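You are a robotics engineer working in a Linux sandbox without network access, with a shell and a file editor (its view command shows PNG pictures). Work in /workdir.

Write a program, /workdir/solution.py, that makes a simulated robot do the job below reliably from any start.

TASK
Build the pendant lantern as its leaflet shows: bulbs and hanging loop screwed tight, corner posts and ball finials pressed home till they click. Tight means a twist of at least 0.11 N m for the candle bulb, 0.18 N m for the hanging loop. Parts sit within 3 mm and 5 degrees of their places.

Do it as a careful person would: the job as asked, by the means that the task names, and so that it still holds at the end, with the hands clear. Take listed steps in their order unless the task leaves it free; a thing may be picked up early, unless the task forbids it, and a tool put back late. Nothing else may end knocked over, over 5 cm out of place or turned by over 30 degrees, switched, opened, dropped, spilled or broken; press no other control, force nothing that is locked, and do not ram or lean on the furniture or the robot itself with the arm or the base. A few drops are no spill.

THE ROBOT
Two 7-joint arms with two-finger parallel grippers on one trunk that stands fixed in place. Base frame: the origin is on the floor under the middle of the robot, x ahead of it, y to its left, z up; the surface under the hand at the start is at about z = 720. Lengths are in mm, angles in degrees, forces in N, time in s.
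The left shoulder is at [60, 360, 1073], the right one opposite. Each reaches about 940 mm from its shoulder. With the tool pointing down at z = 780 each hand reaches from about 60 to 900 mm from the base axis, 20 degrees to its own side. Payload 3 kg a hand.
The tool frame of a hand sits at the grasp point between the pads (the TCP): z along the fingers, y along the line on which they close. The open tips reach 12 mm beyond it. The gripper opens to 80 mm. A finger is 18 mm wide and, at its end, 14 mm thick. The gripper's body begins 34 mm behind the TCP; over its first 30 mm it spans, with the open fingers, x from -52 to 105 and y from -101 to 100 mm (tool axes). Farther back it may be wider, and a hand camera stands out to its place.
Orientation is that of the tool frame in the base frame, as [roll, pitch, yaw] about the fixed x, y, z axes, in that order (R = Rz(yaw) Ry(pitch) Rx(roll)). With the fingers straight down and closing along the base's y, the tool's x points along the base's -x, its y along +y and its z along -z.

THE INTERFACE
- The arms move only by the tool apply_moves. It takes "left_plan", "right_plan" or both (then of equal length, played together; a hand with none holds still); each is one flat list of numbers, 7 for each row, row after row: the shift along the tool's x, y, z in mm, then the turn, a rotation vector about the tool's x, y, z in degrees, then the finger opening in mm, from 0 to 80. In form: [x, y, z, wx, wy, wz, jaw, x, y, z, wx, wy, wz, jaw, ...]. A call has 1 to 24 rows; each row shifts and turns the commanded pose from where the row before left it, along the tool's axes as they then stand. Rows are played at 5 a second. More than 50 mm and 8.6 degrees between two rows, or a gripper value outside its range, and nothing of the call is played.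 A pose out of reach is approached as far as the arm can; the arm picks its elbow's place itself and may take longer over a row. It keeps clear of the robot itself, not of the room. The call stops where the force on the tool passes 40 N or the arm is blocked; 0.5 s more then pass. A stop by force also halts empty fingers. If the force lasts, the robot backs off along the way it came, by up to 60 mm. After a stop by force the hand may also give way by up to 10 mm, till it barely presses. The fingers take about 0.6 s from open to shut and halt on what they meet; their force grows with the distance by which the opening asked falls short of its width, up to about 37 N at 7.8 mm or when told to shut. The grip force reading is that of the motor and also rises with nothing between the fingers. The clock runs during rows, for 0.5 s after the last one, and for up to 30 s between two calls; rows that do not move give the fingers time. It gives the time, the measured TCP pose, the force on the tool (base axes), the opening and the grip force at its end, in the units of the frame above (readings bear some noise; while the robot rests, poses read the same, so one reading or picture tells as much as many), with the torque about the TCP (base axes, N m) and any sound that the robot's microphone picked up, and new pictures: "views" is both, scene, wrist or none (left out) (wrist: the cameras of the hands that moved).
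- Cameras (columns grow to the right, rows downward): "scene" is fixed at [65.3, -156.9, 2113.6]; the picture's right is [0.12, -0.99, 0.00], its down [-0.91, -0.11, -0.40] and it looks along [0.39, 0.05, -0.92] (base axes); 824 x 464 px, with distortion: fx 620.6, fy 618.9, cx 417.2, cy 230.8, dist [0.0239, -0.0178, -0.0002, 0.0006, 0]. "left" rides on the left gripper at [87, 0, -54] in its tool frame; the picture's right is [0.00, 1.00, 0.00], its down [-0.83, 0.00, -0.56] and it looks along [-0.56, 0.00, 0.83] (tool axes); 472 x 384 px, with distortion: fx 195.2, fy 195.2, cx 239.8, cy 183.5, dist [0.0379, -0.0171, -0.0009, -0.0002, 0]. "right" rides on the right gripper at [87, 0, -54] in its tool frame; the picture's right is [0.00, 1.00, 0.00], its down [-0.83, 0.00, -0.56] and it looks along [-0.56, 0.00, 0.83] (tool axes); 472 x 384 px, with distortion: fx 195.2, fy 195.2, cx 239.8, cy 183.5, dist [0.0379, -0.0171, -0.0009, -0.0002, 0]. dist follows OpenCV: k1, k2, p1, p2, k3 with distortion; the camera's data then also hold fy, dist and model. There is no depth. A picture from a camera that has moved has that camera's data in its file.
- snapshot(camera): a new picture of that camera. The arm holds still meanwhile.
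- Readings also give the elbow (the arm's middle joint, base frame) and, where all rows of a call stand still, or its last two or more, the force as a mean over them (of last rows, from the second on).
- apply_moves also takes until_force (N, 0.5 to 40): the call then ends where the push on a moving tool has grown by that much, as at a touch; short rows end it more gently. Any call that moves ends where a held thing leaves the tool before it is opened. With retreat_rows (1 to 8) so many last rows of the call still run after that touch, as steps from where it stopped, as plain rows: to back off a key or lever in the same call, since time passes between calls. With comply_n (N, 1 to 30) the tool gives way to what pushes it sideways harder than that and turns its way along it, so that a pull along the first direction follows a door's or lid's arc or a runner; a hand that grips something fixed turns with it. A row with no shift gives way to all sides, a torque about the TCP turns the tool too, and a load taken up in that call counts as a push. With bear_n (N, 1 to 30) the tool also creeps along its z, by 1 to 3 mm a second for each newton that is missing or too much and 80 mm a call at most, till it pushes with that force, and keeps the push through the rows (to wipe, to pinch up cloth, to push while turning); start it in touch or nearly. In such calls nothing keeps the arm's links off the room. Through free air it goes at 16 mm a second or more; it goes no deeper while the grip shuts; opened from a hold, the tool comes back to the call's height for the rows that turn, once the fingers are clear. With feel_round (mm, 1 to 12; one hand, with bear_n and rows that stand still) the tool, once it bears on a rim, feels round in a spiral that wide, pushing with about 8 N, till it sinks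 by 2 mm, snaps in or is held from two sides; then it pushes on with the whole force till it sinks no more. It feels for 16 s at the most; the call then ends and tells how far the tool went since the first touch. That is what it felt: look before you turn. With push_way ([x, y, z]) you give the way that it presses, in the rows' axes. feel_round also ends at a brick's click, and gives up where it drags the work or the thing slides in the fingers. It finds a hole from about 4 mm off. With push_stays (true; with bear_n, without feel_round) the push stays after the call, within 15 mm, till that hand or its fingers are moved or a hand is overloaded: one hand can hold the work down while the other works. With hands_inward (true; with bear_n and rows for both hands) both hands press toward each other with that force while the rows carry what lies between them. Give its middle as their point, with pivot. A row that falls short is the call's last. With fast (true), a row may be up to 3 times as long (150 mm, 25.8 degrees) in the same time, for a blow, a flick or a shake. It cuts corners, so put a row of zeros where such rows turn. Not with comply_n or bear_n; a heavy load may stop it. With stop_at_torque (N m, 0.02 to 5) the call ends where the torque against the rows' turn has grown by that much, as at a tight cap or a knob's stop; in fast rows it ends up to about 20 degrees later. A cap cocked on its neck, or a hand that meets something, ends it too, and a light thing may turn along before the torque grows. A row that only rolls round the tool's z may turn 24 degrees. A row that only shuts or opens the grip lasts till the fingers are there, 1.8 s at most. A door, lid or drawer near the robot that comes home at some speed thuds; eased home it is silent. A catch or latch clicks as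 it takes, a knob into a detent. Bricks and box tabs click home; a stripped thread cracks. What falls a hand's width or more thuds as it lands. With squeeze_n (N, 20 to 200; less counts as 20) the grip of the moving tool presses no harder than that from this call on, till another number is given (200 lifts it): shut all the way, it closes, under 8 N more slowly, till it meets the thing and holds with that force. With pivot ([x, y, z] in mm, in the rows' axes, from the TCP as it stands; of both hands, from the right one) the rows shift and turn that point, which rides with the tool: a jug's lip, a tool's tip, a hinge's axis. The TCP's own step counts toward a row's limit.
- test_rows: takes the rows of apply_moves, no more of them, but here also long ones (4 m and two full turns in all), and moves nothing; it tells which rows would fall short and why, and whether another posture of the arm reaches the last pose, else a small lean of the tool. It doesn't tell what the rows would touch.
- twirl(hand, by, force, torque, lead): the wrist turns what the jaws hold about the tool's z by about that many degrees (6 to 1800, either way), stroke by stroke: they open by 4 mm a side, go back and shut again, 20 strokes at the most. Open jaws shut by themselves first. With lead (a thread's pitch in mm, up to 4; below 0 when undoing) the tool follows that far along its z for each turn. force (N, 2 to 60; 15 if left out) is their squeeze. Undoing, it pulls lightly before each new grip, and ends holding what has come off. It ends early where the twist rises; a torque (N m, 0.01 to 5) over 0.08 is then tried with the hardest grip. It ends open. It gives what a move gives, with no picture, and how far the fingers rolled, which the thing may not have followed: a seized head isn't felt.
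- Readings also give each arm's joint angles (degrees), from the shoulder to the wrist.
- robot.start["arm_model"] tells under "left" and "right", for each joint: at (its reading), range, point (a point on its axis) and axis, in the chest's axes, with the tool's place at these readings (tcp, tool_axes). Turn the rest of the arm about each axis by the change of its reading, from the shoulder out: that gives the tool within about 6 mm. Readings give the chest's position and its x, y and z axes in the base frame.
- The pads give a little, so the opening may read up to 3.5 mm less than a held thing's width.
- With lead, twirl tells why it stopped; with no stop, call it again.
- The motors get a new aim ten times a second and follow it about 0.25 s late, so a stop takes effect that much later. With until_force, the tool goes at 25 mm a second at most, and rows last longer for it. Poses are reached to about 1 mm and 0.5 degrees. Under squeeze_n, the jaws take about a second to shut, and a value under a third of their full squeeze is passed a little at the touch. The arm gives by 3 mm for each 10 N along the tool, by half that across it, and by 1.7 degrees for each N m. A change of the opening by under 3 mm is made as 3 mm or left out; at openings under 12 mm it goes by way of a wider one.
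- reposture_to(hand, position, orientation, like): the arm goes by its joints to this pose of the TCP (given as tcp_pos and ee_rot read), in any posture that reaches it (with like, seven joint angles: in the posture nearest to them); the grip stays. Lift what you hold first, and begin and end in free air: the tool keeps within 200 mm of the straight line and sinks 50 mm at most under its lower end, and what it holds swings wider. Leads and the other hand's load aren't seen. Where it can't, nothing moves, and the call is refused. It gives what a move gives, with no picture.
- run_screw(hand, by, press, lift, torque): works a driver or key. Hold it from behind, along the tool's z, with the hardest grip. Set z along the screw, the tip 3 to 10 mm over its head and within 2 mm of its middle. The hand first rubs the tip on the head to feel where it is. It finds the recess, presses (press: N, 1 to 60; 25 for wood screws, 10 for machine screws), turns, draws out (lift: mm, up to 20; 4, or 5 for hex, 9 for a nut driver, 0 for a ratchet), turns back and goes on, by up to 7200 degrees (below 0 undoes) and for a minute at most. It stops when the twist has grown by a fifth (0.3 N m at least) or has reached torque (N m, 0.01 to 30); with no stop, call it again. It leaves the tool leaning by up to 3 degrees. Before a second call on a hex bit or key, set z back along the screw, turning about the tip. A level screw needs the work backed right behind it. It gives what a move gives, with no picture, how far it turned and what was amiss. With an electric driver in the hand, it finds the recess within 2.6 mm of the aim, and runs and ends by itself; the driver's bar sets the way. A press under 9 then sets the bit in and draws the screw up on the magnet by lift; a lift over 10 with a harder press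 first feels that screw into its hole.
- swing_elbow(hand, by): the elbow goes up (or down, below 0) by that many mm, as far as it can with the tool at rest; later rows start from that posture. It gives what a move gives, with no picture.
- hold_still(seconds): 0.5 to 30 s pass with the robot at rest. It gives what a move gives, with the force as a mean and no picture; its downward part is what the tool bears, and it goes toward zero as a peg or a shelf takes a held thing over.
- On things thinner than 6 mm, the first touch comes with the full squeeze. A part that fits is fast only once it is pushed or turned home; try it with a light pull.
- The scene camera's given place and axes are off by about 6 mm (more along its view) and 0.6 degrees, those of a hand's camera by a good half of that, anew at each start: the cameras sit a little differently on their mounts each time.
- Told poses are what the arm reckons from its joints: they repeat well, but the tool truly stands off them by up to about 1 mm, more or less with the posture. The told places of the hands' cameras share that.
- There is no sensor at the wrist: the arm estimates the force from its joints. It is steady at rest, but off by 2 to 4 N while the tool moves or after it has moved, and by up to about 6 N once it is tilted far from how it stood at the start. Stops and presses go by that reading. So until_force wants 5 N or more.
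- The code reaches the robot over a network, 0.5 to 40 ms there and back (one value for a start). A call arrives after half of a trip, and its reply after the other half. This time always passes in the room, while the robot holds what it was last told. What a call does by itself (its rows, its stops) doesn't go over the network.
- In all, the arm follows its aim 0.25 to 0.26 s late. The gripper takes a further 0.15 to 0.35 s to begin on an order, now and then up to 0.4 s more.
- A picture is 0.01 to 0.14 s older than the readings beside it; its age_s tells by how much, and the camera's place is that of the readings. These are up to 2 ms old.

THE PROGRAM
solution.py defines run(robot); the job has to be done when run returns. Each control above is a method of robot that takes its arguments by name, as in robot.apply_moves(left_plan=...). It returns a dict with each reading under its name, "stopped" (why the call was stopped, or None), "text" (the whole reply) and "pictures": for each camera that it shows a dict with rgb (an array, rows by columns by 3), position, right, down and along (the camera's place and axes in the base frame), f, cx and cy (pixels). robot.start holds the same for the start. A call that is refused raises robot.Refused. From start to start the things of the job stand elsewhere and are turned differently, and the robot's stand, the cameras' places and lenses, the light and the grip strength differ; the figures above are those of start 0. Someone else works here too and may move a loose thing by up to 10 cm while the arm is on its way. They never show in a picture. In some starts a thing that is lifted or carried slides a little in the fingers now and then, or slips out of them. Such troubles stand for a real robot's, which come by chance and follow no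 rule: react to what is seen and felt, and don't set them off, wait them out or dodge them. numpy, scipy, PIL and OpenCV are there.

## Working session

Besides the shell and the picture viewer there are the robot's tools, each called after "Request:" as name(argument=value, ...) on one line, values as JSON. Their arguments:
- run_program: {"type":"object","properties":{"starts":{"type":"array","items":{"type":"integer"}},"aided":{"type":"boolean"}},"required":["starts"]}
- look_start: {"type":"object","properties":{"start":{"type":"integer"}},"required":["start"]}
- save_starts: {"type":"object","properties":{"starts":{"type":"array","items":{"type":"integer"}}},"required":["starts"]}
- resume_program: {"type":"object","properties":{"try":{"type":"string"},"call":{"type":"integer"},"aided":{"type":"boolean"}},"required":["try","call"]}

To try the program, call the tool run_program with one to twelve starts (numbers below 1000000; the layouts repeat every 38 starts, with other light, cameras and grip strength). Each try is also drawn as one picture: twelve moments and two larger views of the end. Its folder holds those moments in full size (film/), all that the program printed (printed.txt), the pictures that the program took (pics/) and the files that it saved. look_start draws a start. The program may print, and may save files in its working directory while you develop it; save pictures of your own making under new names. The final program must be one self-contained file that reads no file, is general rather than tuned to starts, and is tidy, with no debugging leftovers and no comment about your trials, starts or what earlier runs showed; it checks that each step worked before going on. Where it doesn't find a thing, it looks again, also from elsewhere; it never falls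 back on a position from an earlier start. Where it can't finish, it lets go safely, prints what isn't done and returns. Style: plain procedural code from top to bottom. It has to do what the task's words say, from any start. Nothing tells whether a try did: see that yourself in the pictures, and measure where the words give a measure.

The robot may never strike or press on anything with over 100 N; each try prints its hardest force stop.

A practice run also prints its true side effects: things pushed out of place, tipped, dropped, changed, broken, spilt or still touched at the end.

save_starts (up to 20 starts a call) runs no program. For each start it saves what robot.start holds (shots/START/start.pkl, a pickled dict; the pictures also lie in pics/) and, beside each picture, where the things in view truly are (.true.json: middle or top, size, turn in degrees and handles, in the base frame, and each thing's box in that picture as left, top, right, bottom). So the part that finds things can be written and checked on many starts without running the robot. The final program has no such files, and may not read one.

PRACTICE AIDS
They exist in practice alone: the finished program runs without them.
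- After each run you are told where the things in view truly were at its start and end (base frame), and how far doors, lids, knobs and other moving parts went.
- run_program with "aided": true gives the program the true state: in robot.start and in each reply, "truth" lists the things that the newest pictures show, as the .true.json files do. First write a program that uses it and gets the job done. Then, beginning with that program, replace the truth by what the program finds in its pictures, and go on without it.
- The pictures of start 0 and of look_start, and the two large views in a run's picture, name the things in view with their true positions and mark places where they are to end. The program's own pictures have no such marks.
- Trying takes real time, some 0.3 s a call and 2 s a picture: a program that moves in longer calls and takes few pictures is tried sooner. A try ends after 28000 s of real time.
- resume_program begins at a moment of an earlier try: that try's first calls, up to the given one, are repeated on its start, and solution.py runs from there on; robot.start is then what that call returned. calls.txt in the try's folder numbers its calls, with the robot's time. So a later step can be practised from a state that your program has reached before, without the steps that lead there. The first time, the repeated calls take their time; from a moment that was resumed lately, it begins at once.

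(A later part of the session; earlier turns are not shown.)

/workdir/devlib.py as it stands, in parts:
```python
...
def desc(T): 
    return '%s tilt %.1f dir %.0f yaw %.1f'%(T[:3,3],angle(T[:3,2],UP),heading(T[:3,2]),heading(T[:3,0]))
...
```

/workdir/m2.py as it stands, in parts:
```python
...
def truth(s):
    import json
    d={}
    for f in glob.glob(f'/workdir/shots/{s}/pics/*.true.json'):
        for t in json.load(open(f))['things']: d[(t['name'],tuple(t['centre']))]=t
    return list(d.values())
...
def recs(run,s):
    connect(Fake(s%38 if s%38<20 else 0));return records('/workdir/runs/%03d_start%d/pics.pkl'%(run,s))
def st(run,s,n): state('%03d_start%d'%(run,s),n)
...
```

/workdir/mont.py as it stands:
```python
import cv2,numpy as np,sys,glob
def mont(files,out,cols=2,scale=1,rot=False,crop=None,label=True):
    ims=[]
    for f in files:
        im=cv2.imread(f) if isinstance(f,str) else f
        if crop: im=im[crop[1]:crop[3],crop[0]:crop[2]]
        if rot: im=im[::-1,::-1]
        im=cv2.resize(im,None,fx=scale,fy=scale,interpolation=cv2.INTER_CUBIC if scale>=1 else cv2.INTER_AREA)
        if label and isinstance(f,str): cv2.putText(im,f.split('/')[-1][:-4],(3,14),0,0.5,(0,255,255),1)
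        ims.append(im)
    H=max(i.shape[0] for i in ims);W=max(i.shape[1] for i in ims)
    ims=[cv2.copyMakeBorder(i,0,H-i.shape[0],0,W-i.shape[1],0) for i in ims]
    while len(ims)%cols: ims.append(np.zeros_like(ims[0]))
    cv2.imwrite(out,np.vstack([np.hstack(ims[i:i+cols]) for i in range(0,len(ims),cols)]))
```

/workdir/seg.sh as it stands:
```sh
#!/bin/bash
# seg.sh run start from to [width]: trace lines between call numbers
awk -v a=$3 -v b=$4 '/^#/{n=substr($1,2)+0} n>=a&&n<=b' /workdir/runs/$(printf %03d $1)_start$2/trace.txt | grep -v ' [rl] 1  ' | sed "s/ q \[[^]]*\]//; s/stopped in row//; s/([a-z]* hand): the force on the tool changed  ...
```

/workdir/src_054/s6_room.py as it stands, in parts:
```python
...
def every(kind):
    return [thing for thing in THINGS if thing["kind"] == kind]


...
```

```bash
cd /workdir && ./seg.sh 54 235 305 360 220; ls runs | tail -5; ls runs/054_start235 | head -40; cat mk.sh; cat devhook.py
```

```text
#305 t564 r 7 [809.3 -77.3 780.9] [209.7 14.9 -0.1] F [1.2 0.6 -2.2] w 29.9 28.4 
#306 t570 r 24 [721.9 -166.1 806.2] [52.7 15.1 -0.] F [0.4 -0.8 -0.3] w 29.9 28.6 
#307 t574 r 18 [660.1 -229.6 780.5] [-59.7 15. 0.1] F [-0.3 -0.6 -1.8] w 29.9 28.1 
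#308 t577 r 12 uf7.0} [660.3 -229.6 736.4] [-59.7 15. 0.1] F [0.6 0.5 -1.] w 29.9 28.2 
#309 t579 r 4 jaw [660.3 -229.6 736.4] [-59.7 15. 0.1] F [0.5 0.5 -0.4] w 46.7 0.1 
#310 t580 r 6 [660.5 -230.1 780.9] [-59.7 15. 0.1] F [1.9 0. -2.3] w 46.7 0.1 
CHECKPOINT 310 bulb
PLAN bulb right [663.1 -342.9 730.9] tilt 84.0 dir -145 yaw -54.9 pick [35.1 -9. -0.] to [716.3 -81.1 802.5] [-76.8 75. -0.]
#311 t594 r 24 [630.2 -367.9 780.5] [35.2 -9.3 -0.1] F [-0.8 -1.3 0.3] w 46.7 0.0 
#313 look 70
 fit bulb look_again moved [-2.3 -1.8 0.] [-0.9 -0.2 -0.] agree 0.65 
 fit bulb look_again moved [0.4 0.3 0.] [12.4 0.4 0.] agree 0.70 
#314 t596 r 4 jaw [630.2 -367.8 780.5] [35.2 -9.3 -0.1] F [-0.7 -1.3 0.2] w 46.7 0.1 
#316 t599 r 8 uf10.0} [627.2 -369.5 735.3] [35.2 -8.3 -0.3] F [0.3 1.2 0.2] w 46.7 0.1 
#317 t601 r 4 jaw [627.2 -369.4 735.2] [35.2 -8.3 -0.3] F [0.3 1.1 0.3] w 29.9 28.6 
#318 t608 r 7 [626.8 -369.9 779.8] [35.2 -8.3 -0.2] F [0.9 0.9 -1.6] w 29.9 28.1 
#320 look 71
#321 t615 r 24 [703.4 -70.6 876.8] [-23.9 35.6 -0.] F [0.5 -1.4 0.5] w 29.9 28.2 
#322 t618 r 13 [744.5 -52.4 877.] [-76.7 75. -0.1] F [0.6 1.4 -0.1] w 29.9 28.1 
#324 look 72
 fit bulb fitted moved [0.1 -0.1 0.8] [0.3 -0. -0.] agree 0.61 
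 fit bulb fitted moved [-0. 0.1 0.3] [9.4 -0. -0.1] agree 0.54 
#325 t620 r 3 [716.8 -80.9 865.4] [-76.9 75.5 -0.2] F [0.7 3. -0.6] w 29.9 27.8 
#327 look 73
 fit base sight_lantern moved [1. -1.1 -0.1] [0. -0. -0.2] agree 0.99 
 SIGHT base 99 0.99
#328 t622 r 3 uf7.0} [717.6 -81.7 857.] [-76.9 75.5 -0.3] F [0.8 2.6 0.] w 29.9 27.7 
#330 look 74
 fit base sight_lantern moved [1. -0.9 -0.2] [0. -0. -0.2] agree 0.98 
 SIGHT base 115 0.98
#331 t624 r 1 uf7.0} [717.9 -82. 854.9] [-76.9 75.1 0.] F [1.3 3.1 0.] w 29.9 28.2 
 fit bulb fitted moved [0.1 -0.1 0.1] [0. -0. -0.] agree 0.52 
 fit bulb fitted moved [-0. 0.1 -0.9] [9.5 0. 0.] agree 0.51 
#332 t625 r 1 uf10.0} [717.8 -82.2 853.6] [-76.9 75.1 0.] F [1.2 3.4 0.3] w 29.9 27.9 
#333 t627 r 7 uf7.0} [717.1 -81.7 843.4] [-76.9 75.1 0.] F [2.2 3.6 -0.1] w 29.9 27.8 
 PECKS bulb 1 True
#334 t628 r 4 jaw [717.1 -81.7 843.4] [-76.9 75.1 0.] F [2.3 3.6 0.] w 47.8 0.1 
#335 t630 r 6 [717.3 -81.7 888.6] [-77. 75.1 0.] F [1.5 2. -0.7] w 47.8 0.1 
CHECKPOINT 335 screw
#336 t637 r 24 [716.7 -81.6 903.8] [-2.8 -0.1 -0.2] F [1.3 0.2 -0.9] w 47.8 0.0 
#337 t642 r 24 [716.9 -82. 903.6] [137.8 0.2 -0.1] F [0. -0.3 0.] w 47.8 0.0 
#339 look 75
 fit base sight_lantern moved [1.2 -0.8 -0.2] [0. -0.1 -0.1] agree 0.93 
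 SIGHT base 277 0.93
 fit bulb square_on moved [0.7 -0.2 -1.] [0. -0. -0.] agree 0.55 
 fit bulb square_on moved [0.7 -0.2 -1.] [0. -0. -0.] agree 0.55 
 fit bulb square_on moved [0.7 -0.2 -1.] [0. -0. -0.] agree 0.55 
 fit bulb square_on moved [0.7 -0.2 -1.] [-0. -0. -0.] agree 0.55 
 fit bulb square_on moved [0.7 -0.2 -1.] [-0. -0. -0.] agree 0.55 
 fit bulb square_on moved [0.7 -0.2 -1.] [-0. -0. -0.] agree 0.55 
 fit bulb square_on moved [0.7 -0.2 -1.] [-0. -0. -0.] agree 0.55 
 fit bulb square_on moved [0.7 -0.2 -1.] [-0. -0. -0.] agree 0.55 
 fit bulb square_on moved [0.7 -0.2 -1.] [-0. 0. -0.] agree 0.55 
 SQUARE bulb [0.7 -0.2] 0.55 -3.763553366013436e-11 -167.03785958799372 81.37032593820152
#340 t646 r 10 uf10.0} [718.5 -81.3 857.1] [137.8 0.3 0.] F [0.4 -0.1 -1.2] w 47.8 0.1 
#342 t655 r twirl {'by': 178.0, 'force': 15, 'lead': 2.5, 'torque': 0.22} [716.9 -83. 857.8] [-40.2 -0.1 0.] F [-0.3 -0.3 0.3] w 45.5 0.1 {'fingers rolled': 178.0, 'strokes': 2}
#343 t657 r 4 jaw [716.9 -83. 857.8] [-40.2 -0.1 0.] F [-0.3 -0.3 0.4] w 48.4 0.0 
#344 t662 r 24 [718.4 -81.7 855.5] [138. 0.1 -0.2] F [1.5 0.9 -0.3] w 48.4 0.1 
#345 t671 r twirl {'by': 178.0, 'force': 15, 'lead': 2.5, 'torque': 0.22} [716.7 -82.4 855.7] [-40.1 0.1 0.2] F [1.9 0. -0.9] w 45.5 0.0 {'fingers rolled': 178.0, 'strokes': 2}
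#346 t672 r 4 jaw [716.7 -82.4 855.7] [-40.1 0.1 0.2] F [1.9 -0.1 -1.] w 48.4 0.1 
#347 t678 r 24 [718.7 -82. 855.7] [138.3 0.2 0.] F [1. 0.6 -0.8] w 48.4 0.1 
#348 t687 r twirl {'by': 178.0, 'force': 15, 'lead': 2.5, 'torque': 0.22} [717.1 -82.7 856.1] [-39.7 -0.2 -0.1] F [1. 0.6 -1.5] w 45.5 0.1 {'fingers rolled': 178.0, 'strokes': 2}
#349 t688 r 4 jaw [717.1 -82.7 856.1] [-39.7 -0.2 -0.1] F [1.1 0.6 -1.4] w 48.7 0.0 
#350 t694 r 24 [718.5 -82.3 853.4] [137.7 -0.2 -0.] F [0.2 0.2 -0.8] w 48.7 0.0 
#351 t703 r twirl {'by': 178.0, 'force': 15, 'lead': 2.5, 'torque': 0.22} [717.2 -81.8 853.1] [-40.4 0.3 0.] F [0.4 -0.5 -0.7] w 45.8 0.1 {'heard': 'thud', 'fingers rolled': 178.0, 'strokes': 2}
#352 t704 r 4 jaw [717.3 -81.8 852.8] [-40.4 0.3 0.] F [0.3 -0.3 -1.3] w 49.0 0.0 
#353 t709 r 24 [716.9 -82. 853.1] [138.1 0.2 -0.] F [0.2 1. -1.] w 49.0 0.0 
#354 t713 r twirl {'by': 178.0, 'force': 15, 'lead': 2.5, 'torque': 0.22} [716.8 -81.9 853.] [138. 0.2 -0.] F [0.6 1.1 -1.] w 0.6 0.0 the jaws are shut, and hold nothing {'fingers rolled': 0.0, 'strokes': 0}
#355 t715 r 4 jaw [716.9 -82. 853.] [138. 0.2 -0.] F [0.5 1.1 -1.] w 47.8 0.1 
#357 look 76
 fit base sight_lantern moved [1.4 -0.7 -0.2] [-0. -0.1 -0.1] agree 0.89 
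 SIGHT base 254 0.89
 fit bulb square_on moved [3.1 2.6 -1.8] [-0. 0. 0.] agree 0.08 
 fit bulb square_on moved [3.1 2.6 -1.8] [-0. 0. 0.] agree 0.08 
 fit bulb square_on moved [3.1 2.6 -1.8] [0. 0. 0.] agree 0.08 
 fit bulb square_on moved [3.1 2.6 -1.8] [0. 0. 0.] agree 0.08 
 fit bulb square_on moved [3.1 2.6 -1.8] [0. 0. 0.] agree 0.08 
 fit bulb square_on moved [3.1 2.6 -1.8] [0. 0. 0.] agree 0.08 
 fit bulb square_on moved [3.1 2.6 -1.8] [0. 0. 0.] agree 0.08 
 fit bulb square_on moved [3.1 2.6 -1.8] [0. -0. 0.] agree 0.08 
 fit bulb square_on moved [3.1 2.6 -1.8] [0. -0. 0.] agree 0.08 
 SQUARE bulb [3.1 2.6] 0.08 7.22782912126476e-11 8.02357982874655 74.6199114964212
SETBACK the bulb has left its thread ['build', 'build_in', 'screw_tight']
#358 t718 r 4 jaw [716.9 -82. 853.] [138. 0.2 -0.] F [0.4 1. -1.] w 47.8 0.1 
#359 t719 r 3 [716.7 -81.9 873.4] [138. 0.2 -0.] F [0. 0. -1.] w 47.8 0.1 
#360 t720 l 4 jaw [378.7 559.3 1081.3] [30. -0.1 0.2] F [-0.7 -1.1 0.2] w 40.3 0.0 
054_start235
054_start236
054_start237
054_start238
054_start240
calls.txt
film
film.png
pics
pics.pkl
printed.txt
solution.py
state_139.pkl
state_169.pkl
state_197.pkl
state_239.pkl
state_266.pkl
state_310.pkl
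state_335.pkl
state_400.pkl
state_413.pkl
state_439.pkl
state_470.pkl
state_508.pkl
state_540.pkl
state_581.pkl
state_596.pkl
state_637.pkl
state_652.pkl
state_68.pkl
state_694.pkl
state_709.pkl
state_750.pkl
state_765.pkl
state_808.pkl
state_822.pkl
state_863.pkl
state_877.pkl
state_95.pkl
trace.txt
#!/bin/bash
# usage: mk.sh [state.pkl|-] extra files...
cd /workdir
st=$1; shift
cat src/s*.py > solution.py
if [ "$st" != "-" ]; then python3 -c "
import base64,zlib,sys
print('STATE=%r'%base64.b64encode(zlib.compress(open('$st','rb').read())))" >> solution.py; fi
cat devhook.py "$@" >> solution.py
python3 -m py_compile solution.py

# ---- development logging
import pickle, time, traceback
np.set_printoptions(precision=1, suppress=True, linewidth=250)
LOG = []
NCALL = [0]
TRACE = open('trace.txt', 'w')
def desc(T):
    return '%s tilt %.1f dir %.0f yaw %.1f' % (T[:3, 3], angle(T[:3, 2], UP), heading(T[:3, 2]), heading(T[:3, 0]))
def note(*a):
    print(*a, file=TRACE, flush=True)
_command = command
def command(name, **a):
    h = a.get('hand') or ('left' if 'left_plan' in a else 'right')
    NCALL[0] += 1
    try:
        r = _command(name, **a)
    except Setback as e:
        note('#%d REFUSED' % NCALL[0], e); raise
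    opts = {k: v for k, v in a.items() if not k.endswith('_plan') and k not in ('hand', 'position', 'orientation', 'like')}
    extra = {k: v for k, v in r.items() if not k.startswith(('left_', 'right_', 'chest', 'left joints', 'right joints')) and k not in ('text', 'time', 'truth', 'pictures', 'stopped') and not k.startswith('stopped')}
    note('#%d t%.0f %s %s' % (NCALL[0], r['time'], h[0], name if name != 'apply_moves' else len(a[h + '_plan']) // 7), opts or '', reading(h, 'tcp_pos'), hand_angles(h, tool_pose(h)), 'F', reading(h, 'force'), 'w', r[h + '_grip_width'], r[h + '_finger_force'], 'q', reading(h, 'joint angles').round().astype(int), r['stopped'] or '', extra or '')
    return r
def look(hand):
    settle(hand)
    NCALL[0] += 1
    r = LINK["robot"].snapshot(camera=hand)
    picture = r["pictures"][hand]
    rec = dict(picture, hand=hand, tag=NCALL[0], read={k: v for k, v in LINK['readings'].items() if k not in ('pictures', 'text', 'truth')}, eyes=dict(EYES), tints=dict(TINTS), things=[dict(t) for t in THINGS], truth=r.get('truth'), load={h: next((i for i, t in enumerate(THINGS) if t is ARMS[h]['load']), None) for h in HANDS}, who=[f.name for f in traceback.extract_stack()[-4:-1]])
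    with open('pics.pkl', 'ab') as f: pickle.dump(rec, f)
    note('#%d look %d' % (NCALL[0], len(LOG)), rec['who']); LOG.append(r.get('truth'))
    t = ARMS[hand]['load']
    if t is not None:
        P = tool_pose(hand) @ t['grip']; m = middle_of(t['kind'], P); tr = true_near(TN.get(t['kind'], t['kind']), m)
        if tr: note('   held', t['kind'], 'true-belief in tool', (tr[0] - m) @ tool_pose(hand)[:3, :3], 'tilt %.1f/%.1f' % (angle(P[:3, 2], UP), tr[1]))
    return make_view(picture, hand, tool_pose(hand), float(reading(hand, "grip_width")))
def true_near(name, p):
    ts = [t for t in (LOG[-1] or []) if name in t['name']]
    if ts:
        t = min(ts, key=lambda t: np.linalg.norm(np.array(t['centre']) - p)); return t['centre'], t['tilt'], t['yaw']
def checkpoint(name=''):
    pickle.dump(dict(THINGS=THINGS, TINTS=TINTS, EYES=EYES, ARMS=ARMS, ROOM={k: v for k, v in ROOM.items() if k != 'backdrops' or name in ('scanned', 'surveyed')}, FAILED=FAILED, n=NCALL[0], read={k: v for k, v in LINK['readings'].items() if k not in ('pictures', 'text', 'truth')}), open('state_%d.pkl' % NCALL[0], 'wb'))
    note('CHECKPOINT', NCALL[0], name)
def restore(robot):
    import base64, zlib
    s = pickle.loads(zlib.decompress(base64.b64decode(STATE)))
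    THINGS[:] = s['THINGS']; EYES.update(s['EYES']); TINTS.update(s['TINTS']); ARMS.update(s['ARMS']); ROOM.update(s['ROOM']); NCALL[0] = s['n']
    LINK.update(robot=robot, readings=robot.start)
    if 'right_tcp_pos' not in robot.start:
        LINK['readings'] = robot.hold_still(seconds=0.5); NCALL[0] += 1

TN = {'base': 'lantern base', 'roof': 'lantern roof'}
_fit = fit
def fit(form, pose, views, *a, **k):
    p, ag = _fit(form, pose, views, *a, **k)
    who = [f.name for f in traceback.extract_stack()[-7:-1]]
    if 'locate' not in who and 'identify' not in who:
        kind = next((n for n, f in SHAPES.items() if f is form), '?')
        m = carry(p, form['middle']); t = true_near(TN.get(kind, kind), m)
        tr = 'ERR %s tilt %.1f/%.1f' % (m - t[0], angle(p[:3, 2], UP), t[1]) if t and np.linalg.norm(m - t[0]) < 30 else ''
        note('   fit', kind, [w for w in who if w not in ('<genexpr>', 'fit_resting', 'fit_either_way')][-1], 'moved', m - carry(pose, form['middle']), turn_between(pose, p), 'agree %.2f' % ag, tr)
    return p, ag

_run = run
def run(robot):
    if "STATE" in globals():
        restore(robot); build(globals().get('UNSURE', False)); withdraw()
    else:
        _run(robot)
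_peck_in = peck_in
def peck_in(hand, tool, depth, pecks):
    n = NCALL[0]; ok = _peck_in(hand, tool, depth, pecks)
    note('   PECKS', ARMS[hand]['load']['kind'], (NCALL[0] - n + 1) // 3, ok); return ok
_identify = identify
def identify(kind, cloud, views):
    n = len(THINGS); _identify(kind, cloud, views)
    note('IDENTIFY', kind, cloud.mean(0), len(cloud), len(views), desc(THINGS[-1]['pose']) if len(THINGS) > n else None, true_near(TN.get(kind, kind), cloud.mean(0)))
```

```bash
cd /workdir && cat > z1.py <<'E'
exec(open("m2.py").read())
import json,collections
c=collections.Counter()
for s in sorted(map(int,os.listdir('shots'))):
    for t in truth(s):
        if 'bulb' in t['name']: c[(round(t['tilt']),round(t['centre'][2]))]+=1
print(sorted(c.items()))
E
python3 z1.py; grep -h "^PLAN bulb" runs/05[0-4]_*/trace.txt runs/049*/trace.txt | sed 's/.*tilt \([0-9.]*\) .*/\1/' | awk '{printf "%d\n",$1+0.5}' | sort -n | uniq -c; grep -h "SQUARE bulb" runs/05[0-4]_*/trace.txt | sed 's/.*\] \([0-9.]*\) .*/\1/' | awk '{printf "%.2f\n",int($1*20)/20}' | sort -n | uniq -c; cat devlib.py
```

```text
[((84, 735), 2), ((87, 735), 1), ((90, 736), 3), ((97, 736), 53), ((100, 735), 1)]
      1 83
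      2 84
      3 85
      1 87
      2 88
      1 89
      2 90
      1 91
      3 92
      1 93
      3 94
      9 95
     29 96
     72 97
     30 98
      8 99
      2 100
      2 102
      1 0.05
      2 0.55
      1 0.60
      1 0.70
      3 0.75
      6 0.80
     13 0.85
     36 0.90
     38 0.95
      4 1.00
import pickle,time
from mont import mont
np.set_printoptions(precision=2,suppress=True,linewidth=200)
def told(r,h):
    T=shift(*r[h+'_tcp_pos']);T[:3,:3]=Rotation.from_euler('xyz',r[h+'_ee_rot'],degrees=True).as_matrix();return T
def load(path,usecam=False):
    V=[]
    for c in records(path):
        h=c['hand'];T=told(c['read'],h)
        if usecam:
            C=shift(*c['position']);C[:3,:3]=Rotation.from_matrix(np.column_stack([c['right'],c['down'],c['along']])).as_matrix()
            N=shift(86.6,0,-54.4);s,k=0.5622,0.8270;N[:3,:3]=Rotation.from_matrix(np.column_stack([[0,1,0],[-k,0,-s],[-s,0,k]])).as_matrix()
            T=C@inverse(N)
        v=make_view(c,h,T,c['read'][h+'_grip_width']);v['rgb']=c['rgb'];v['tag']=c['tag'];v['rec']=c;V.append(v)
    return V
def overlay(view,items,size=560,pad=12,others=(),gamma=.7,full=False):
    pts=[]
    for form,pose in items:
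        rows=edge_points(view,form,pose,list(others))
        if len(rows)<1: continue
        px,w,g=across_edges(view,carry(pose,rows[:,:3]),rows[:,3:6]@pose[:3,:3].T)
        gap,cl=find_edges(view,px,w,rows[:,6],rows[:,7],2)
        pts+=[(p,(0,255,0) if (abs(a)<.8 and c>.2) else (0,0,255) if c>.2 else (255,128,0)) for p,a,c in zip(px,gap,cl)]
    if pts and not full:
        A=np.array([p for p,_ in pts]);c=(A.min(0)+A.max(0))/2;r=(A.max(0)-A.min(0)).max()/2+pad
    else: c=np.array([236,192.]);r=236
    s=size/2/r;M=np.array([[s,0,size/2-c[0]*s],[0,s,size/2-c[1]*s]])
    im=cv2.warpAffine(((view['rgb'][:,:,::-1]/255.)**gamma*255).astype(np.uint8),M,(size,size),flags=cv2.INTER_CUBIC)
    for p,col in pts: cv2.circle(im,tuple(np.round((p*s+M[:,2])*4).astype(int).tolist()),4,col,-1,cv2.LINE_AA,2)
    return im
def desc(T): 
    return '%s tilt %.1f dir %.0f yaw %.1f'%(T[:3,3],angle(T[:3,2],UP),heading(T[:3,2]),heading(T[:3,0]))
def fit_dims(maker,params,free,poses,groups,leeway,eye=False,reaches=(6,6,4,4,3,2,2,1.5,1.5,1.5),prior=5):
    """poses: list of poses; groups: list of view lists; joint Gauss-Newton incl. shape params"""
    params=dict(params);poses=list(poses);n=len(free);m=len(poses)
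    sig=np.hstack([np.full(n,prior),np.tile(leeway,m),[4,4,4,1,1,1] if eye else np.zeros(6)]);K=1/np.maximum(sig,1e-4)**2
    from scipy.spatial import cKDTree
    for span in reaches:
        form=maker(**params);forms=[maker(**{**params,k:params[k]+.002}) for k in free]
        J=[];G=[];C=[]
        for j,(pose,views) in enumerate(zip(poses,groups)):
            for v in views:
                rows=edge_points(v,form,pose,[])
                if len(rows)<4: continue
                P=carry(pose,rows[:,:3]);N=rows[:,3:6]@pose[:3,:3].T;E=camera(v)
                px,w,g=across_edges(v,P,N);gap,cl=find_edges(v,px,w,rows[:,6],rows[:,7],span)
                A=np.zeros((len(P),len(sig)))
                for i,f2 in enumerate(forms):
                    r2=edge_points(v,f2,pose,[]);d,ix=cKDTree(r2[:,:6]).query(rows[:,:6])
                    A[:,i]=np.where(d<.02,((r2[ix,:3]-rows[:,:3])*rows[:,3:6]).sum(1)/.002*g,0)
                pull=N*g[:,None]
                A[:,n+6*j:n+6*j+6]=np.hstack([pull,np.radians(np.cross(P-pose[:3,3],pull))])
                A[:,-6:]=np.hstack([-pull@E[:3,:3],-np.radians(np.cross(P-E[:3,3],pull))@E[:3,:3]])
                J.append(A);G.append(gap);C.append(cl)
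        J=np.vstack(J);G=np.hstack(G);C=np.hstack(C);st=np.zeros(len(sig))
        for sc in(span,span/2,span/3):
            W=2*C/(1+((G-J@st)/sc)**2)**2;H=(J.T*W)@J+np.diag(K);st=np.linalg.solve(H,J.T@(W*G))
        for i,k in enumerate(free): params[k]+=st[i]
        for j in range(m): poses[j]=nudged(poses[j],st[n+6*j:n+6*j+6],poses[j][:3,3].copy())
        if eye: h=groups[0][0]['hand'];EYES[h]=EYES[h]@shift(*st[-6:-3])@turn(*st[-3:])
    res=(G-J@st)[C>.2];sd=np.sqrt(np.diag(np.linalg.inv(H)))
    print('med|res| %.3f agree %.2f'%(np.median(abs(res)),np.mean((abs(G-J@st)<.8)&(C>.2))),{k:'%.2f±%.2f'%(params[k],s) for k,s in zip(free,sd)})
    for p in poses: print('   ',desc(p))
    return params,poses

def records(path):
    out=[]
    with open(path,'rb') as f:
        while True:
            try: x=pickle.load(f)
            except EOFError: return out
            out+= x if isinstance(x,list) else [x]
def one(c):
    h=c['hand'];EYES.update(c.get('eyes',{}));TINTS.update(c.get('tints',{}));v=make_view(c,h,told(c['read'],h),c['read'][h+'_grip_width']);v['rgb']=c['rgb'];v['rec']=c;return v
def scene(c):
    THINGS[:]=c['things']
    for h in HANDS: ARMS[h]['load']=None if c['load'][h] is None else THINGS[c['load'][h]]
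    return one(c)
```

```bash
cd /workdir && grep -n "bulb" runs/054_start235/trace.txt | head -60 | cut -c1-200; cat runs/054_start235/printed.txt | head -30
```

```text
424:CHECKPOINT 310 bulb
425:PLAN bulb right [ 663.1 -342.9  730.9] tilt 84.0 dir -145 yaw -54.9 pick [35.1 -9.  -0. ] to [716.3 -81.1 802.5] [-76.8  75.   -0. ]
429:   fit bulb look_again moved [-2.3 -1.8  0. ] [-0.9 -0.2 -0. ] agree 0.65 
430:   fit bulb look_again moved [0.4 0.3 0. ] [12.4  0.4  0. ] agree 0.70 
442:   fit bulb fitted moved [ 0.1 -0.1  0.8] [ 0.3 -0.  -0. ] agree 0.61 
443:   fit bulb fitted moved [-0.   0.1  0.3] [ 9.4 -0.  -0.1] agree 0.54 
455:   fit bulb fitted moved [ 0.1 -0.1  0.1] [ 0. -0. -0.] agree 0.52 
456:   fit bulb fitted moved [-0.   0.1 -0.9] [9.5 0.  0. ] agree 0.51 
459:   PECKS bulb 1 True
469:   fit bulb square_on moved [ 0.7 -0.2 -1. ] [ 0. -0. -0.] agree 0.55 
470:   fit bulb square_on moved [ 0.7 -0.2 -1. ] [ 0. -0. -0.] agree 0.55 
471:   fit bulb square_on moved [ 0.7 -0.2 -1. ] [ 0. -0. -0.] agree 0.55 
472:   fit bulb square_on moved [ 0.7 -0.2 -1. ] [-0. -0. -0.] agree 0.55 
473:   fit bulb square_on moved [ 0.7 -0.2 -1. ] [-0. -0. -0.] agree 0.55 
474:   fit bulb square_on moved [ 0.7 -0.2 -1. ] [-0. -0. -0.] agree 0.55 
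475:   fit bulb square_on moved [ 0.7 -0.2 -1. ] [-0. -0. -0.] agree 0.55 
476:   fit bulb square_on moved [ 0.7 -0.2 -1. ] [-0. -0. -0.] agree 0.55 
477:   fit bulb square_on moved [ 0.7 -0.2 -1. ] [-0.  0. -0.] agree 0.55 
478:   SQUARE bulb [ 0.7 -0.2] 0.55 -3.763553366013436e-11 -167.03785958799372 81.37032593820152
499:   fit bulb square_on moved [ 3.1  2.6 -1.8] [-0.  0.  0.] agree 0.08 
500:   fit bulb square_on moved [ 3.1  2.6 -1.8] [-0.  0.  0.] agree 0.08 
501:   fit bulb square_on moved [ 3.1  2.6 -1.8] [0. 0. 0.] agree 0.08 
502:   fit bulb square_on moved [ 3.1  2.6 -1.8] [0. 0. 0.] agree 0.08 
503:   fit bulb square_on moved [ 3.1  2.6 -1.8] [0. 0. 0.] agree 0.08 
504:   fit bulb square_on moved [ 3.1  2.6 -1.8] [0. 0. 0.] agree 0.08 
505:   fit bulb square_on moved [ 3.1  2.6 -1.8] [0. 0. 0.] agree 0.08 
506:   fit bulb square_on moved [ 3.1  2.6 -1.8] [ 0. -0.  0.] agree 0.08 
507:   fit bulb square_on moved [ 3.1  2.6 -1.8] [ 0. -0.  0.] agree 0.08 
508:   SQUARE bulb [3.1 2.6] 0.08 7.22782912126476e-11 8.02357982874655 74.6199114964212
509:SETBACK the bulb has left its thread ['build', 'build_in', 'screw_tight']
568:IDENTIFY bulb [668.8 -81.6 763.1] 352 4 [636.4 -72.4 744.4] tilt 65.5 dir -15 yaw 75.6 None
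570:CHECKPOINT 413 bulb
571:PLAN bulb right [ 550.5 -196.5  740.5] tilt 96.9 dir -72 yaw 18.3 pick [-71.7  41.9   0.1] to [716.7 -81.6 802.5] [ 88. -55.  -0.]
576:   fit bulb look_again moved [-0.2 -0.7  0. ] [ 1.1  0.1 -0. ] agree 0.80 
577:   fit bulb look_again moved [ 0.6 -1.1 -0. ] [ 1.1 -0.5  0.1] agree 0.46 
589:   fit bulb fitted moved [ 0.1 -0.1 -0.3] [ 0.2  0.1 -0. ] agree 0.16 
590:   fit bulb fitted moved [ 0.  -0.2  2.5] [1.8 0.2 0. ] agree 0.14 
602:   fit bulb fitted moved [ 0.1 -0.  -0.3] [0.1 0.1 0. ] agree 0.23 
603:   fit bulb fitted moved [ 0.1 -0.3 -0.3] [2.2 0.1 0.1] agree 0.21 
606:   PECKS bulb 1 True
615:   fit bulb square_on moved [0.1 0.4 1.8] [-0. -0. -0.] agree 0.96 
616:   fit bulb square_on moved [0.1 0.4 1.8] [-0. -0. -0.] agree 0.96 
617:   fit bulb square_on moved [0.1 0.4 1.8] [-0. -0. -0.] agree 0.96 
618:   fit bulb square_on moved [0.1 0.4 1.8] [-0. -0. -0.] agree 0.96 
619:   fit bulb square_on moved [0.1 0.4 1.8] [-0.  0. -0.] agree 0.96 
620:   fit bulb square_on moved [0.1 0.4 1.8] [-0.  0. -0.] agree 0.96 
621:   fit bulb square_on moved [0.1 0.4 1.8] [-0.  0. -0.] agree 0.96 
622:   fit bulb square_on moved [0.1 0.4 1.8] [-0.  0. -0.] agree 0.96 
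623:   fit bulb square_on moved [0.1 0.4 1.8] [-0.  0. -0.] agree 0.96 
624:   SQUARE bulb [0.1 0.4] 0.96 -2.612835755065199e-10 178.16103052366321 83.9306581301613
655:   fit bulb check_seat moved [0.2 0.1 1.5] [ 0. -0.  0.] agree 0.92 
656:   SEAT bulb [0.2 0.1 1.5] 0.92
657:CHECKPOINT 470 bulb
658:PLAN bulb right [ 867.2 -352.2  741.6] tilt 98.0 dir -26 yaw 63.7 pick [153.7  22.    0.2] to [ 660.  -427.6  740.6] [90. 23. -0.]
662:   fit bulb look_again moved [-0.7  0.4  0. ] [ 1.2  1.  -0.1] agree 0.95 
663:   fit bulb look_again moved [ 2.1 -0.8  0. ] [-9.3  0.4 -0. ] agree 0.40 
673:PLAN bulb right [ 660.  -427.6  740.6] tilt 97.0 dir -90 yaw -0.0 pick [90. -7.  0.] to [ 660.7 -112.3  802.5] [-106.9   90.     0. ]
677:   fit bulb look_again moved [ 1.5 -0.8  0. ] [ 0.3 -0.9  0.1] agree 0.91 
678:   fit bulb look_again moved [-0.   1.5  0. ] [-4.3  0.3 -0. ] agree 0.48 
691:   fit bulb fitted moved [-0.2 -0.7 -0.1] [ 0.7 -0.1 -0. ] agree 0.55 
Setback: a cup is no longer where it was.
Setback: the bulb has left its thread.
Setback: no bulb is within reach.
Setback: no bulb is within reach.
Setback: no bulb is within reach.
Setback: no bulb is within reach.
Setback: no bulb is within reach.
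Setback: no bulb is within reach.
Setback: no bulb is within reach.
Not built in: bulb, post, post, post, post, roof, finial, finial, finial, finial, collar, loop.
```

```bash
cd /workdir && cat > z2.py <<'E'
exec(open("m2.py").read())
note=lambda *a:None
R=recs(54,235)
print([(r['tag'],r['who'][-2:]) for r in R if r['tag']<170])
for t in truth(7):
    if 'bulb' in t['name']: print(t)
for n in (68,95,139,169,197,239,266,310):
    st(54,235,n)
    print(n,[desc(t['pose']) for t in every('bulb')])
E
python3 z2.py; grep -n "SQUARE bulb" runs/05[0-4]_*/trace.txt | awk '{for(i=1;i<=NF;i++) if($i ~ /\]$/){ if($(i+1)<0.76) print $0; break}}' | cut -c1-120
```

```text
[(8, ['look_over', 'scan']), (11, ['look_over', 'scan']), (14, ['look_over', 'scan']), (17, ['look_over', 'scan']), (20, ['look_over', 'scan']), (23, ['look_over', 'scan']), (27, ['look_over', 'scan']), (30, ['look_over', 'scan']), (33, ['look_over', 'scan']), (36, ['look_over', 'scan']), (39, ['look_over', 'scan']), (42, ['look_over', 'scan']), (46, ['calibrate', 'close_views']), (49, ['calibrate', 'close_views']), (52, ['calibrate', 'close_views']), (55, ['calibrate', 'close_views']), (59, ['calibrate', 'close_views']), (62, ['calibrate', 'close_views']), (65, ['calibrate', 'close_views']), (68, ['calibrate', 'close_views']), (71, ['transfer', 'take']), (78, ['transfer', 'insert']), (81, ['insert', 'check_load']), (84, ['transfer', 'insert']), (87, ['transfer', 'insert']), (95, ['build_in', 'check_seat']), (98, ['transfer', 'take']), (105, ['look_over', 'scan']), (108, ['look_over', 'scan']), (111, ['look_over', 'scan']), (114, ['look_over', 'scan']), (117, ['look_over', 'scan']), (120, ['look_over', 'scan']), (124, ['look_over', 'scan']), (127, ['look_over', 'scan']), (130, ['look_over', 'scan']), (133, ['look_over',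 'scan']), (136, ['look_over', 'scan']), (139, ['look_over', 'scan']), (145, ['transfer', 'take']), (152, ['transfer', 'insert']), (155, ['insert', 'check_load']), (158, ['transfer', 'insert']), (161, ['transfer', 'insert']), (169, ['build_in', 'check_seat'])]
{'name': 'candle bulb', 'centre': [624.0, -370.0, 736.0], 'size': [32.0, 32.0, 85.0], 'yaw': -38.0, 'tilt': 97, 'foot_top_z': [710.0, 761.0]}
{'name': 'candle bulb', 'centre': [563.0, -235.0, 736.0], 'size': [32.0, 32.0, 85.0], 'yaw': -145.0, 'tilt': 97, 'foot_top_z': [710.0, 761.0]}
{'name': 'candle bulb', 'centre': [902.0, -370.0, 736.0], 'size': [32.0, 32.0, 85.0], 'yaw': -99.0, 'tilt': 97, 'foot_top_z': [710.0, 761.0], 'box': [-3, 216, 15, 234]}
68 ['[ 663.58 -342.88  730.87] tilt 83.9 dir -145 yaw -54.9', '[ 550.71 -197.    740.95] tilt 97.6 dir -72 yaw 18.3', '[ 866.63 -352.77  740.97] tilt 97.1 dir -26 yaw 64.0']
95 ['[ 663.58 -342.88  730.87] tilt 83.9 dir -145 yaw -54.9', '[ 550.71 -197.    740.95] tilt 97.6 dir -72 yaw 18.3', '[ 866.63 -352.77  740.97] tilt 97.1 dir -26 yaw 64.0']
139 ['[ 663.09 -342.92  730.93] tilt 84.0 dir -145 yaw -54.9', '[ 866.73 -352.12  741.78] tilt 98.2 dir -27 yaw 63.5', '[ 550.31 -196.76  740.95] tilt 97.6 dir -72 yaw 18.4']
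169 ['[ 663.09 -342.92  730.93] tilt 84.0 dir -145 yaw -54.9', '[ 866.73 -352.12  741.78] tilt 98.2 dir -27 yaw 63.5', '[ 550.31 -196.76  740.95] tilt 97.6 dir -72 yaw 18.4']
197 ['[ 663.09 -342.92  730.93] tilt 84.0 dir -145 yaw -54.9', '[ 866.73 -352.12  741.78] tilt 98.2 dir -27 yaw 63.5', '[ 550.31 -196.76  740.95] tilt 97.6 dir -72 yaw 18.4']
239 ['[ 663.09 -342.92  730.93] tilt 84.0 dir -145 yaw -54.9', '[ 866.73 -352.12  741.78] tilt 98.2 dir -27 yaw 63.5', '[ 550.31 -196.76  740.95] tilt 97.6 dir -72 yaw 18.4']
266 ['[ 663.09 -342.92  730.93] tilt 84.0 dir -145 yaw -54.9', '[ 866.73 -352.12  741.78] tilt 98.2 dir -27 yaw 63.5', '[ 550.31 -196.76  740.95] tilt 97.6 dir -72 yaw 18.4']
310 ['[ 663.09 -342.92  730.93] tilt 84.0 dir -145 yaw -54.9', '[ 866.73 -352.12  741.78] tilt 98.2 dir -27 yaw 63.5', '[ 550.31 -196.76  740.95] tilt 97.6 dir -72 yaw 18.4']
runs/051_start141/trace.txt:413:   SQUARE bulb [ 0.1 -0. ] 0.62 -8.195094191521593e-12 -179.64686135743094 83.8654441849
runs/053_start258/trace.txt:519:   SQUARE bulb [0.4 0.1] 0.55 -1.7284912069674424e-11 -21.92922007362345 83.789056975306
runs/053_start264/trace.txt:662:   SQUARE bulb [-0.5  0.5] 0.75 1.9837911183733528e-11 50.99738800426978 83.611664365789
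runs/054_start231/trace.txt:731:   SQUARE bulb [-0.6  0.4] 0.72 3.817569563375133e-11 58.50440082616716 83.0932864806021
runs/054_start235/trace.txt:478:   SQUARE bulb [ 0.7 -0.2] 0.55 -3.763553366013436e-11 -167.03785958799372 81.3703259382
runs/054_start235/trace.txt:508:   SQUARE bulb [3.1 2.6] 0.08 7.22782912126476e-11 8.02357982874655 74.6199114964212
```

```bash
cd /workdir && cat src/s8_plan.py
```

```text
# ---------------------------------------------------------------- planning

MIDDLE = np.zeros((1, 2))
# The leaflet's steps. Heights are those of a part's foot over the table: where it meets what takes it,
# how low the hand brings it, and where it ends. It is gripped so far up its axis, standing and lying.
STEPS = {
    "cup": dict(places=STEMS, mouth=90, low=50, seat=22, standing=[12], lying=[6]),
    "sleeve": dict(places=STEMS, mouth=90, low=34.5, seat=34.2, standing=[45, 52], lying=[45, 35]),
    "bulb": dict(places=STEMS, mouth=90, low=82.5, seat=75.3, standing=[56], lying=[42, 50, 34]),
    "post": dict(places=CORNERS, mouth=30.3, low=10, seat=8.5, standing=[166], lying=[166, 135, 105, 75]),
    "roof": dict(places=MIDDLE, mouth=203.5, low=183.5, seat=183.5, standing=[52], lying=[42]),
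    "finial": dict(places=CORNERS, mouth=203.5, low=196, seat=194, standing=[19], lying=[14]),
    "collar": dict(places=MIDDLE, mouth=254.5, low=235.5, seat=235.5, standing=[12], lying=[6]),
    "loop": dict(places=MIDDLE, mouth=254.5, low=253.5, seat=247.5, standing=[43], lying=[8]),
}
ORDER = list(STEPS)
# How the tool may lean from the axis of a standing and of a lying part, and what that costs.
LEANS = {0: 0, 15: 1.5, 25: 3, 35: 4, 45: 5, -15: 2.5, -25: 4}
SIDE_LEANS = {-45: 0, -35: 1, -55: 1, -70: 2, -90: 1, -110: 2, -130: 3, 90: 1, 75: 1, 65: 2, 105: 2, 120: 2, 135: 3}
# Where a lying part can be gripped by its end faces: so far up its axis, and so far over it.
ENDWISE = {"cup": [(6.1, 0)], "sleeve": [(27.5, 0), (27.5, 16.5)], "finial": [(14, 0)], "collar": [(5.8, 0)], "loop": [(7, 16.5)]}
HARD = 25.0  # a cost at which a hand has hardly any room
LIFT, PUSH = 45.0, 38.0


def tool_for(kind, pose, grip, floor=TABLE_Z):
    """The tool pose for a grip on a resting thing, raised as far as the finger tips need to clear the floor."""
    tool = pose @ inverse(grip)
    wide = span(kind, grip) / 2 + 22 if abs(tool[2, 1]) > 0.05 else 0
    lowest = carry(tool, list(itertools.product((-9, 9), (-wide, wide), (-7, 12))))[:, 2].min()
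    way = UP - tool[2, 1] * tool[:3, 1]
    return shift(*way / max(way[2], 0.1) * max(floor + 1.6 - lowest, 0)) @ tool


def usable(kind, pose, ways):
    """The grips for those of these (cost, tool pose) pairs that come from above and keep the palm off the thing."""
    own = carry(pose, SKINS[kind])
    floors = [TABLE_Z] + ([own[:, 2].min() + 1] if own[:, 2].min() > TABLE_Z + 4 else [])
    tools = [(cost, tool, tool_for(kind, pose, inverse(tool) @ pose, floor))
             for cost, tool in ways for floor in floors if tool[2, 2] < -0.4]
    return [(cost, inverse(raised) @ pose) for cost, tool, raised in tools
            if apart(tool, raised) * -tool[2, 2] < 9.5 and hand_room(raised, 80, own) > 1]


def grips(kind, pose):
    """The ways to grip a resting thing across its axis: (cost, its pose in the tool frame)."""
    if lies(pose):
        spins, leans, heights = (90, 270), SIDE_LEANS, STEPS[kind]["lying"]
    else:
        spins, leans, heights = range(0, 360, {"post": 90, "loop": 180}.get(kind, 15)), LEANS, STEPS[kind]["standing"]
    return usable(kind, pose, [(cost + 2 * rank, pose @ hand_pose((0, 0, height), spin, lean)) for spin in spins
                               for lean, cost in leans.items() for rank, height in enumerate(heights)])


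def rough_grips(kind, pose):
    """These and further grips, good enough for moving a thing aside."""
    ways = []
    if lies(pose):
        along = heading(pose[:3, 2])
        heights = range(15, 166, 15) if kind == "post" else STEPS[kind]["lying"] + {"sleeve": [15]}.get(kind, [])
        ways += [(carry(pose, height * UP), along, off) for height in heights
                 for off in ([0] if kind == "post" else range(-30, 31, 10))]
        for height, up in ENDWISE.get(kind, []):
            place = carry(pose, height * UP) + up * UP
            ways += [(place, along + 90, off) for off in range(-20, 21, 10)]
            ways += [(place + side * turn(z=along)[:3, 1], along + 90, 0) for side in (-4, 4)]
    elif kind == "loop":
        ways += [(carry(pose, STEPS[kind]["standing"][0] * UP), heading(pose[:3, 0]), off) for off in range(-40, 41, 10)]
    tools = [(4 + (abs(lean) + 2 * abs(off) + 4 * abs(roll)) / 10, hand_pose(place, yaw + off + side, lean, roll))
             for place, yaw, off in ways for side in (0, 180) for roll in (0, -14, 14, -26, 26)
             for lean in (-25, -15, 0, 8, 15, 25, 30, 35, 40, 45, 55)]
    square = [(cost, tool) for cost, tool in tools if not 0.6 < abs(tool[:3, 1] @ pose[:3, 2]) < 0.9]  # on flanks or end faces
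    return grips(kind, pose) + [(cost, grip) for cost, grip in usable(kind, pose, square) if span(kind, grip) < 58]


def span(kind, grip):
    """How far the fingers must open to pass a thing in this grip."""
    x, y, z = carry(grip, SKINS[kind]).T
    return 2 * np.abs(y[(np.maximum(np.hypot(x, z), np.abs(x) + z) < 25) & (z < 13)]).max(initial=5)


def strain(hand, tools, jaws, rise, points):
    """For each tool pose, how tight it is to stand there and to rise from there; infinite where the arm can't."""
    keys = np.column_stack([np.round(tools, 2).reshape(-1, 16), np.round(np.divide(jaws, 4))]) + 0.0
    _, first, again = np.unique(keys, axis=0, return_index=True, return_inverse=True)
    tools, jaws, costs = np.array(tools)[first], np.array(jaws)[first], np.full(len(first), np.inf)
    near = points[np.linalg.norm(points[:, :2] - tools[0, :2, 3], axis=1) < 210]
    rooms = np.array([40.0 * (stretch(hand, tool[:3, 3]) < 910) for tool in tools])
    for up in np.linspace(0, rise, 4):
        for i in np.flatnonzero(rooms > 1):
            rooms[i] = min(rooms[i], hand_room(shift(z=up) @ tools[i], jaws[i], near))
    free = rooms > 1
    if free.any():
        both = np.concatenate([tools[free], shift(z=rise) @ tools[free]])
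        joints = postures(hand, both)
        spare = spare_turn(hand, joints, both).reshape(2, -1).min(0)
        arm = arm_room(hand, joints, cKDTree(points)).reshape(2, -1).min(0)
        bent_back = np.maximum(5 - joints[:, 5], 0).reshape(2, -1).max(0)  # the wrist may swing round on its way there
        tight = 15 / rooms[free] + 40 / np.maximum(spare, 1) + 40 / np.maximum(arm, 1) + bent_back / 3
        costs[free] = np.where((spare > 2) & (arm > 3), tight, np.inf)
    return costs[again.ravel()]


def takes(kind, pose, ways, points):
    """Those of these ways to grip a thing in which a hand can take it up: (cost, hand, grip, opening)."""
    tools, jaws = [pose @ inverse(grip) for _, grip in ways], [span(kind, grip) + 6 for _, grip in ways]
    return [(cost + more, hand, grip, jaw) for hand in HANDS if ways
            for (cost, grip), jaw, more in zip(ways, jaws, strain(hand, tools, jaws, LIFT, points)) if more < np.inf]


def carries(kind, pose, taken, ends, rise, points):
    """The ways to bring a thing, so taken, to one of these poses, the easiest first: (cost, hand, grip, end)."""
    found = []
    for hand in HANDS:
        pairs = [(cost, grip, jaw, end) for cost, which, grip, jaw in taken if which == hand for end in ends]
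        if pairs:
            tools = [tool_for(kind, end, grip) if end[2, 3] < TABLE_Z + 25 else end @ inverse(grip)
                     for _, grip, _, end in pairs]
            costs = strain(hand, tools, [pair[2] for pair in pairs], rise, points)
            found += [(cost + more + angle(pose[:3, :3] @ grip[1, :3], end[:3, :3] @ grip[1, :3]) / 200, hand, grip, end)
                      for (cost, grip, _, end), more in zip(pairs, costs) if more < np.inf]
    return sorted(found, key=lambda way: way[0])


def carries_to_seat(kind, pose, place, points):
    step = STEPS[kind]
    low = the("base")["pose"] @ shift(*place, step["low"])
    ends = [low @ turn(z=degrees) for degrees in range(0, 360, 90 if kind in ("post", "roof") else 15)]
    taken = takes(kind, pose, grips(kind, pose), points)
    return carries(kind, pose, taken, ends, step["mouth"] - step["low"] + 15, points)


def outlook(thing, step):
    """The obstacles that there will be round a thing after a step of the leaflet, or at its own turn."""
    kinds = ORDER[:ORDER.index(step) + 1]
    built = [{"kind": kind, "pose": the("base")["pose"] @ shift(*place, STEPS[kind]["seat"])}
             for kind in kinds for place in seat_order(kind)]
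    built = built[:-1] if step == thing["kind"] else built
    return obstacles(built + [other for other in besides(thing) if other["kind"] not in kinds])


def effort(thing, points):
    """How hard it is to take a thing up among these obstacles; infinite where no hand can."""
    kind, pose, least = thing["kind"], thing["pose"], np.inf
    for ways in (grips, rough_grips):
        if least > HARD:
            least = min([least] + [way[0] for way in takes(kind, pose, ways(kind, pose), points)])
    return least


def seat_order(kind):
    """A step's places, the one farthest from the shoulder nearest to the rack first."""
    return sorted(STEPS[kind]["places"], key=lambda place: -stretch("left", carry(the("base")["pose"], (*place, 0))))


def free_spots(thing):
    """Places on the table with room to set a thing down, the roomy and near ones first."""
    grid = table_grid(20.0, TABLE_Z).reshape(-1, 3)
    radius = 45 if thing["kind"] == "post" else SHAPES[thing["kind"]]["radius"]
    grid = grid[within_table(grid) > radius + 25]
    room = cKDTree(obstacles(besides(thing))[:, :2]).query(grid[:, :2])[0] - radius
    far = np.array([min(stretch(hand, place) for hand in HANDS) for place in grid])
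    trip = np.linalg.norm(grid - thing["pose"][:3, 3], axis=1)
    worth = np.minimum(room, 50) - 0.05 * trip - 0.2 * np.maximum(far - 620, 0)
    spots = []
    for i in np.argsort(-worth):
        if room[i] > 8 and len(spots) < 12 and all(np.linalg.norm(grid[i] - spot) > 70 for spot in spots):
            spots.append(grid[i])
    return spots


def resting_places(thing):
    """Groups of like poses in which a thing can be set down on its way to its place, the handiest first."""
    kind, tree = thing["kind"], cKDTree(obstacles(besides(thing))[:, :2])
    if kind == "post" and not askew(thing):
        stops = [rack["pose"] @ shift(x, 0, RACK_FLOOR) for rack in every("rack") for x in RACK_SLOTS]
        yield from ([stop @ turn(z=degrees) for degrees in range(0, 360, 90)] for stop in stops
                    if all(apart(stop, post["pose"]) > 20 for post in every(kind)))
    for spot, rest in itertools.product(free_spots(thing), ways_to_rest(kind)):
        ends = [shift(*spot[:2]) @ turn(z=degrees) @ rest for degrees in range(0, 360, 45)]
        yield [end for end in ends if tree.query(carry(end, SKINS[kind])[:, :2])[0].min() > 8
               and within_table(carry(end, SKINS[kind])).min() > 0]


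def carries_aside(thing, place):
    """Ways to set a thing down where it can be taken to its place from."""
    kind, now = thing["kind"], obstacles(besides(thing))
    later = now if kind == "post" else outlook(thing, kind)
    taken, found = sorted(takes(kind, thing["pose"], rough_grips(kind, thing["pose"]), now), key=lambda way: way[0]), []
    for ends in filter(None, resting_places(thing)):
        fitting = (way for way in taken if hand_room(tool_for(kind, ends[0], way[2]), way[3], now[:0]) > 1)
        ways = carries(kind, thing["pose"], list(itertools.islice(fitting, 12)), ends, LIFT, now)
        for end in ends:
            way = next((way for way in ways if way[3] is end), None)
            onward = way and carries_to_seat(kind, end, place, later)
            if onward:
                found.append((way[0] + onward[0][0], *way[1:]))
        if len(found) > 5:
            break
    return sorted(found, key=lambda way: way[0])


def tips_behind(own, way):
    """The poses in which the shut fingers stand just behind these points, to push them this way: (cost, tool pose)."""
    across, middle = np.cross(UP, way), (own.min(0) + own.max(0)) / 2
    heights = np.linspace(own[:, 2].min() + 2, own[:, 2].max() - 5, 3)
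    sides, yaws, leans = (0, -0.35, 0.35), np.arange(0, 360, 22.5), (0, 30, 45, 58, -20)
    for height, side, yaw, lean in itertools.product(heights, sides, yaws, leans):
        tool = hand_pose(middle + side * np.ptp(own @ across) * across, heading(way) + yaw, lean) @ shift(z=-8)
        tool[2, 3] += height - carry(tool, [(-9, 0, 12), (9, 0, 12)])[:, 2].min()
        if hand_room(tool, 0, own[:0]) < 2:
            continue
        while hand_room(tool, 0, own) < 2:
            tool = shift(*-2 * way) @ tool
        near = own[np.linalg.norm(own - carry(tool, 8 * UP), axis=1) < 30]
        if all(hand_room(shift(*12 * way + 3 * UP + off * across) @ tool, 0, near) <= 0 for off in (-5, 5)):
            yield (height - TABLE_Z) / 4 + 12 * abs(side) + abs(lean) / 10 + min(yaw % 90, -yaw % 90) / 10, tool


def free_slide(things, way, points):
    """How far things can slide this way, up to three pushes, before they meet these points or near the table's edge."""
    def gap(far):
        return min(distance_to(form, shift(*far * way) @ pose, points).min() for form, pose in posed(things))

    middle = middle_of(things[0]["kind"], things[0]["pose"])
    least, inland = min(gap(0) - 2, 5), min(within_table(middle) - 1, 60)
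    return next((far - 1 for far in np.linspace(0, 3 * PUSH, 19)
                 if gap(far) < least or within_table(middle + far * way) < inland), 3 * PUSH)


def pushes(things, firm, ways, worth):
    """The pushes that slide things one of these ways between firm points, the best first: (cost, hand, from, to).

    worth gives the cost of how they stand after a shift, which may take more than one push.
    """
    own = np.vstack([carry(thing["pose"], SKINS[thing["kind"]]) for thing in things])
    points, found = obstacles(besides(*things)), []
    for way in ways:
        step, lengths = shift(*PUSH * way), np.unique(np.minimum(free_slide(things, way, firm), PUSH * np.arange(1, 4)))
        later = min((worth(shift(*length * way)) + length / 4 for length in lengths if length > 15), default=np.inf)
        tips = tips_behind(own[own[:, 2] < own[:, 2].min() + 28], way) if later < np.inf else []
        strokes = [(later + cost, shift(*-run_up * way) @ tool, step @ tool) for cost, tool in tips for run_up in (0, 20)]
        for hand in HANDS if strokes else ():
            costs, starts, ends = zip(*strokes)
            costs = (strain(hand, starts, [0] * len(starts), LIFT, np.vstack([points, own]))
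                     + strain(hand, ends, [0] * len(ends), 0, np.vstack([points, carry(step, own)])) + costs)
            found += [(cost, hand, start, end) for cost, start, end in zip(costs, starts, ends) if cost < np.inf]
    return (push for push in sorted(found, key=lambda push: push[0])
            if all(hand_room(tool, 0, points) > 1 for tool in line(*push[2:], 8.0)))


def pushes_of(thing):
    """The pushes that slide a thing toward a place where it can be gripped, or else into the open. Small parts give way."""
    kind = thing["kind"]
    firm = obstacles([other for other in besides(thing) if other["seat"] is not None or SHAPES[other["kind"]]["radius"] > 60])

    def worth(step):
        pose = step @ thing["pose"]
        room, far = distance_to(SHAPES[kind], pose, firm).min(), min(stretch(hand, middle_of(kind, pose)) for hand in HANDS)
        return min(effort({**thing, "pose": pose}, firm), 90 - min(room, 20) + 0.3 * max(far - 700, 0))

    return pushes([thing], firm, compass(16), worth)


def pushes_of_lantern(thing):
    """The pushes that slide the lantern square away, so that a thing beside it can be gripped."""
    base = the("base")
    built = [base] + [other for other in THINGS if other["seat"] is not None]

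    def worth(step):
        moved = [{**one, "pose": step @ one["pose"]} for one in built]
        near_home = apart(moved[0]["pose"], ROOM["home"]) < PUSH + 5
        return effort(thing, obstacles(moved + besides(thing, *built))) if near_home else np.inf

    return pushes(built, obstacles(besides(*built)), compass(4) @ base["pose"][:3, :3].T, worth)
```

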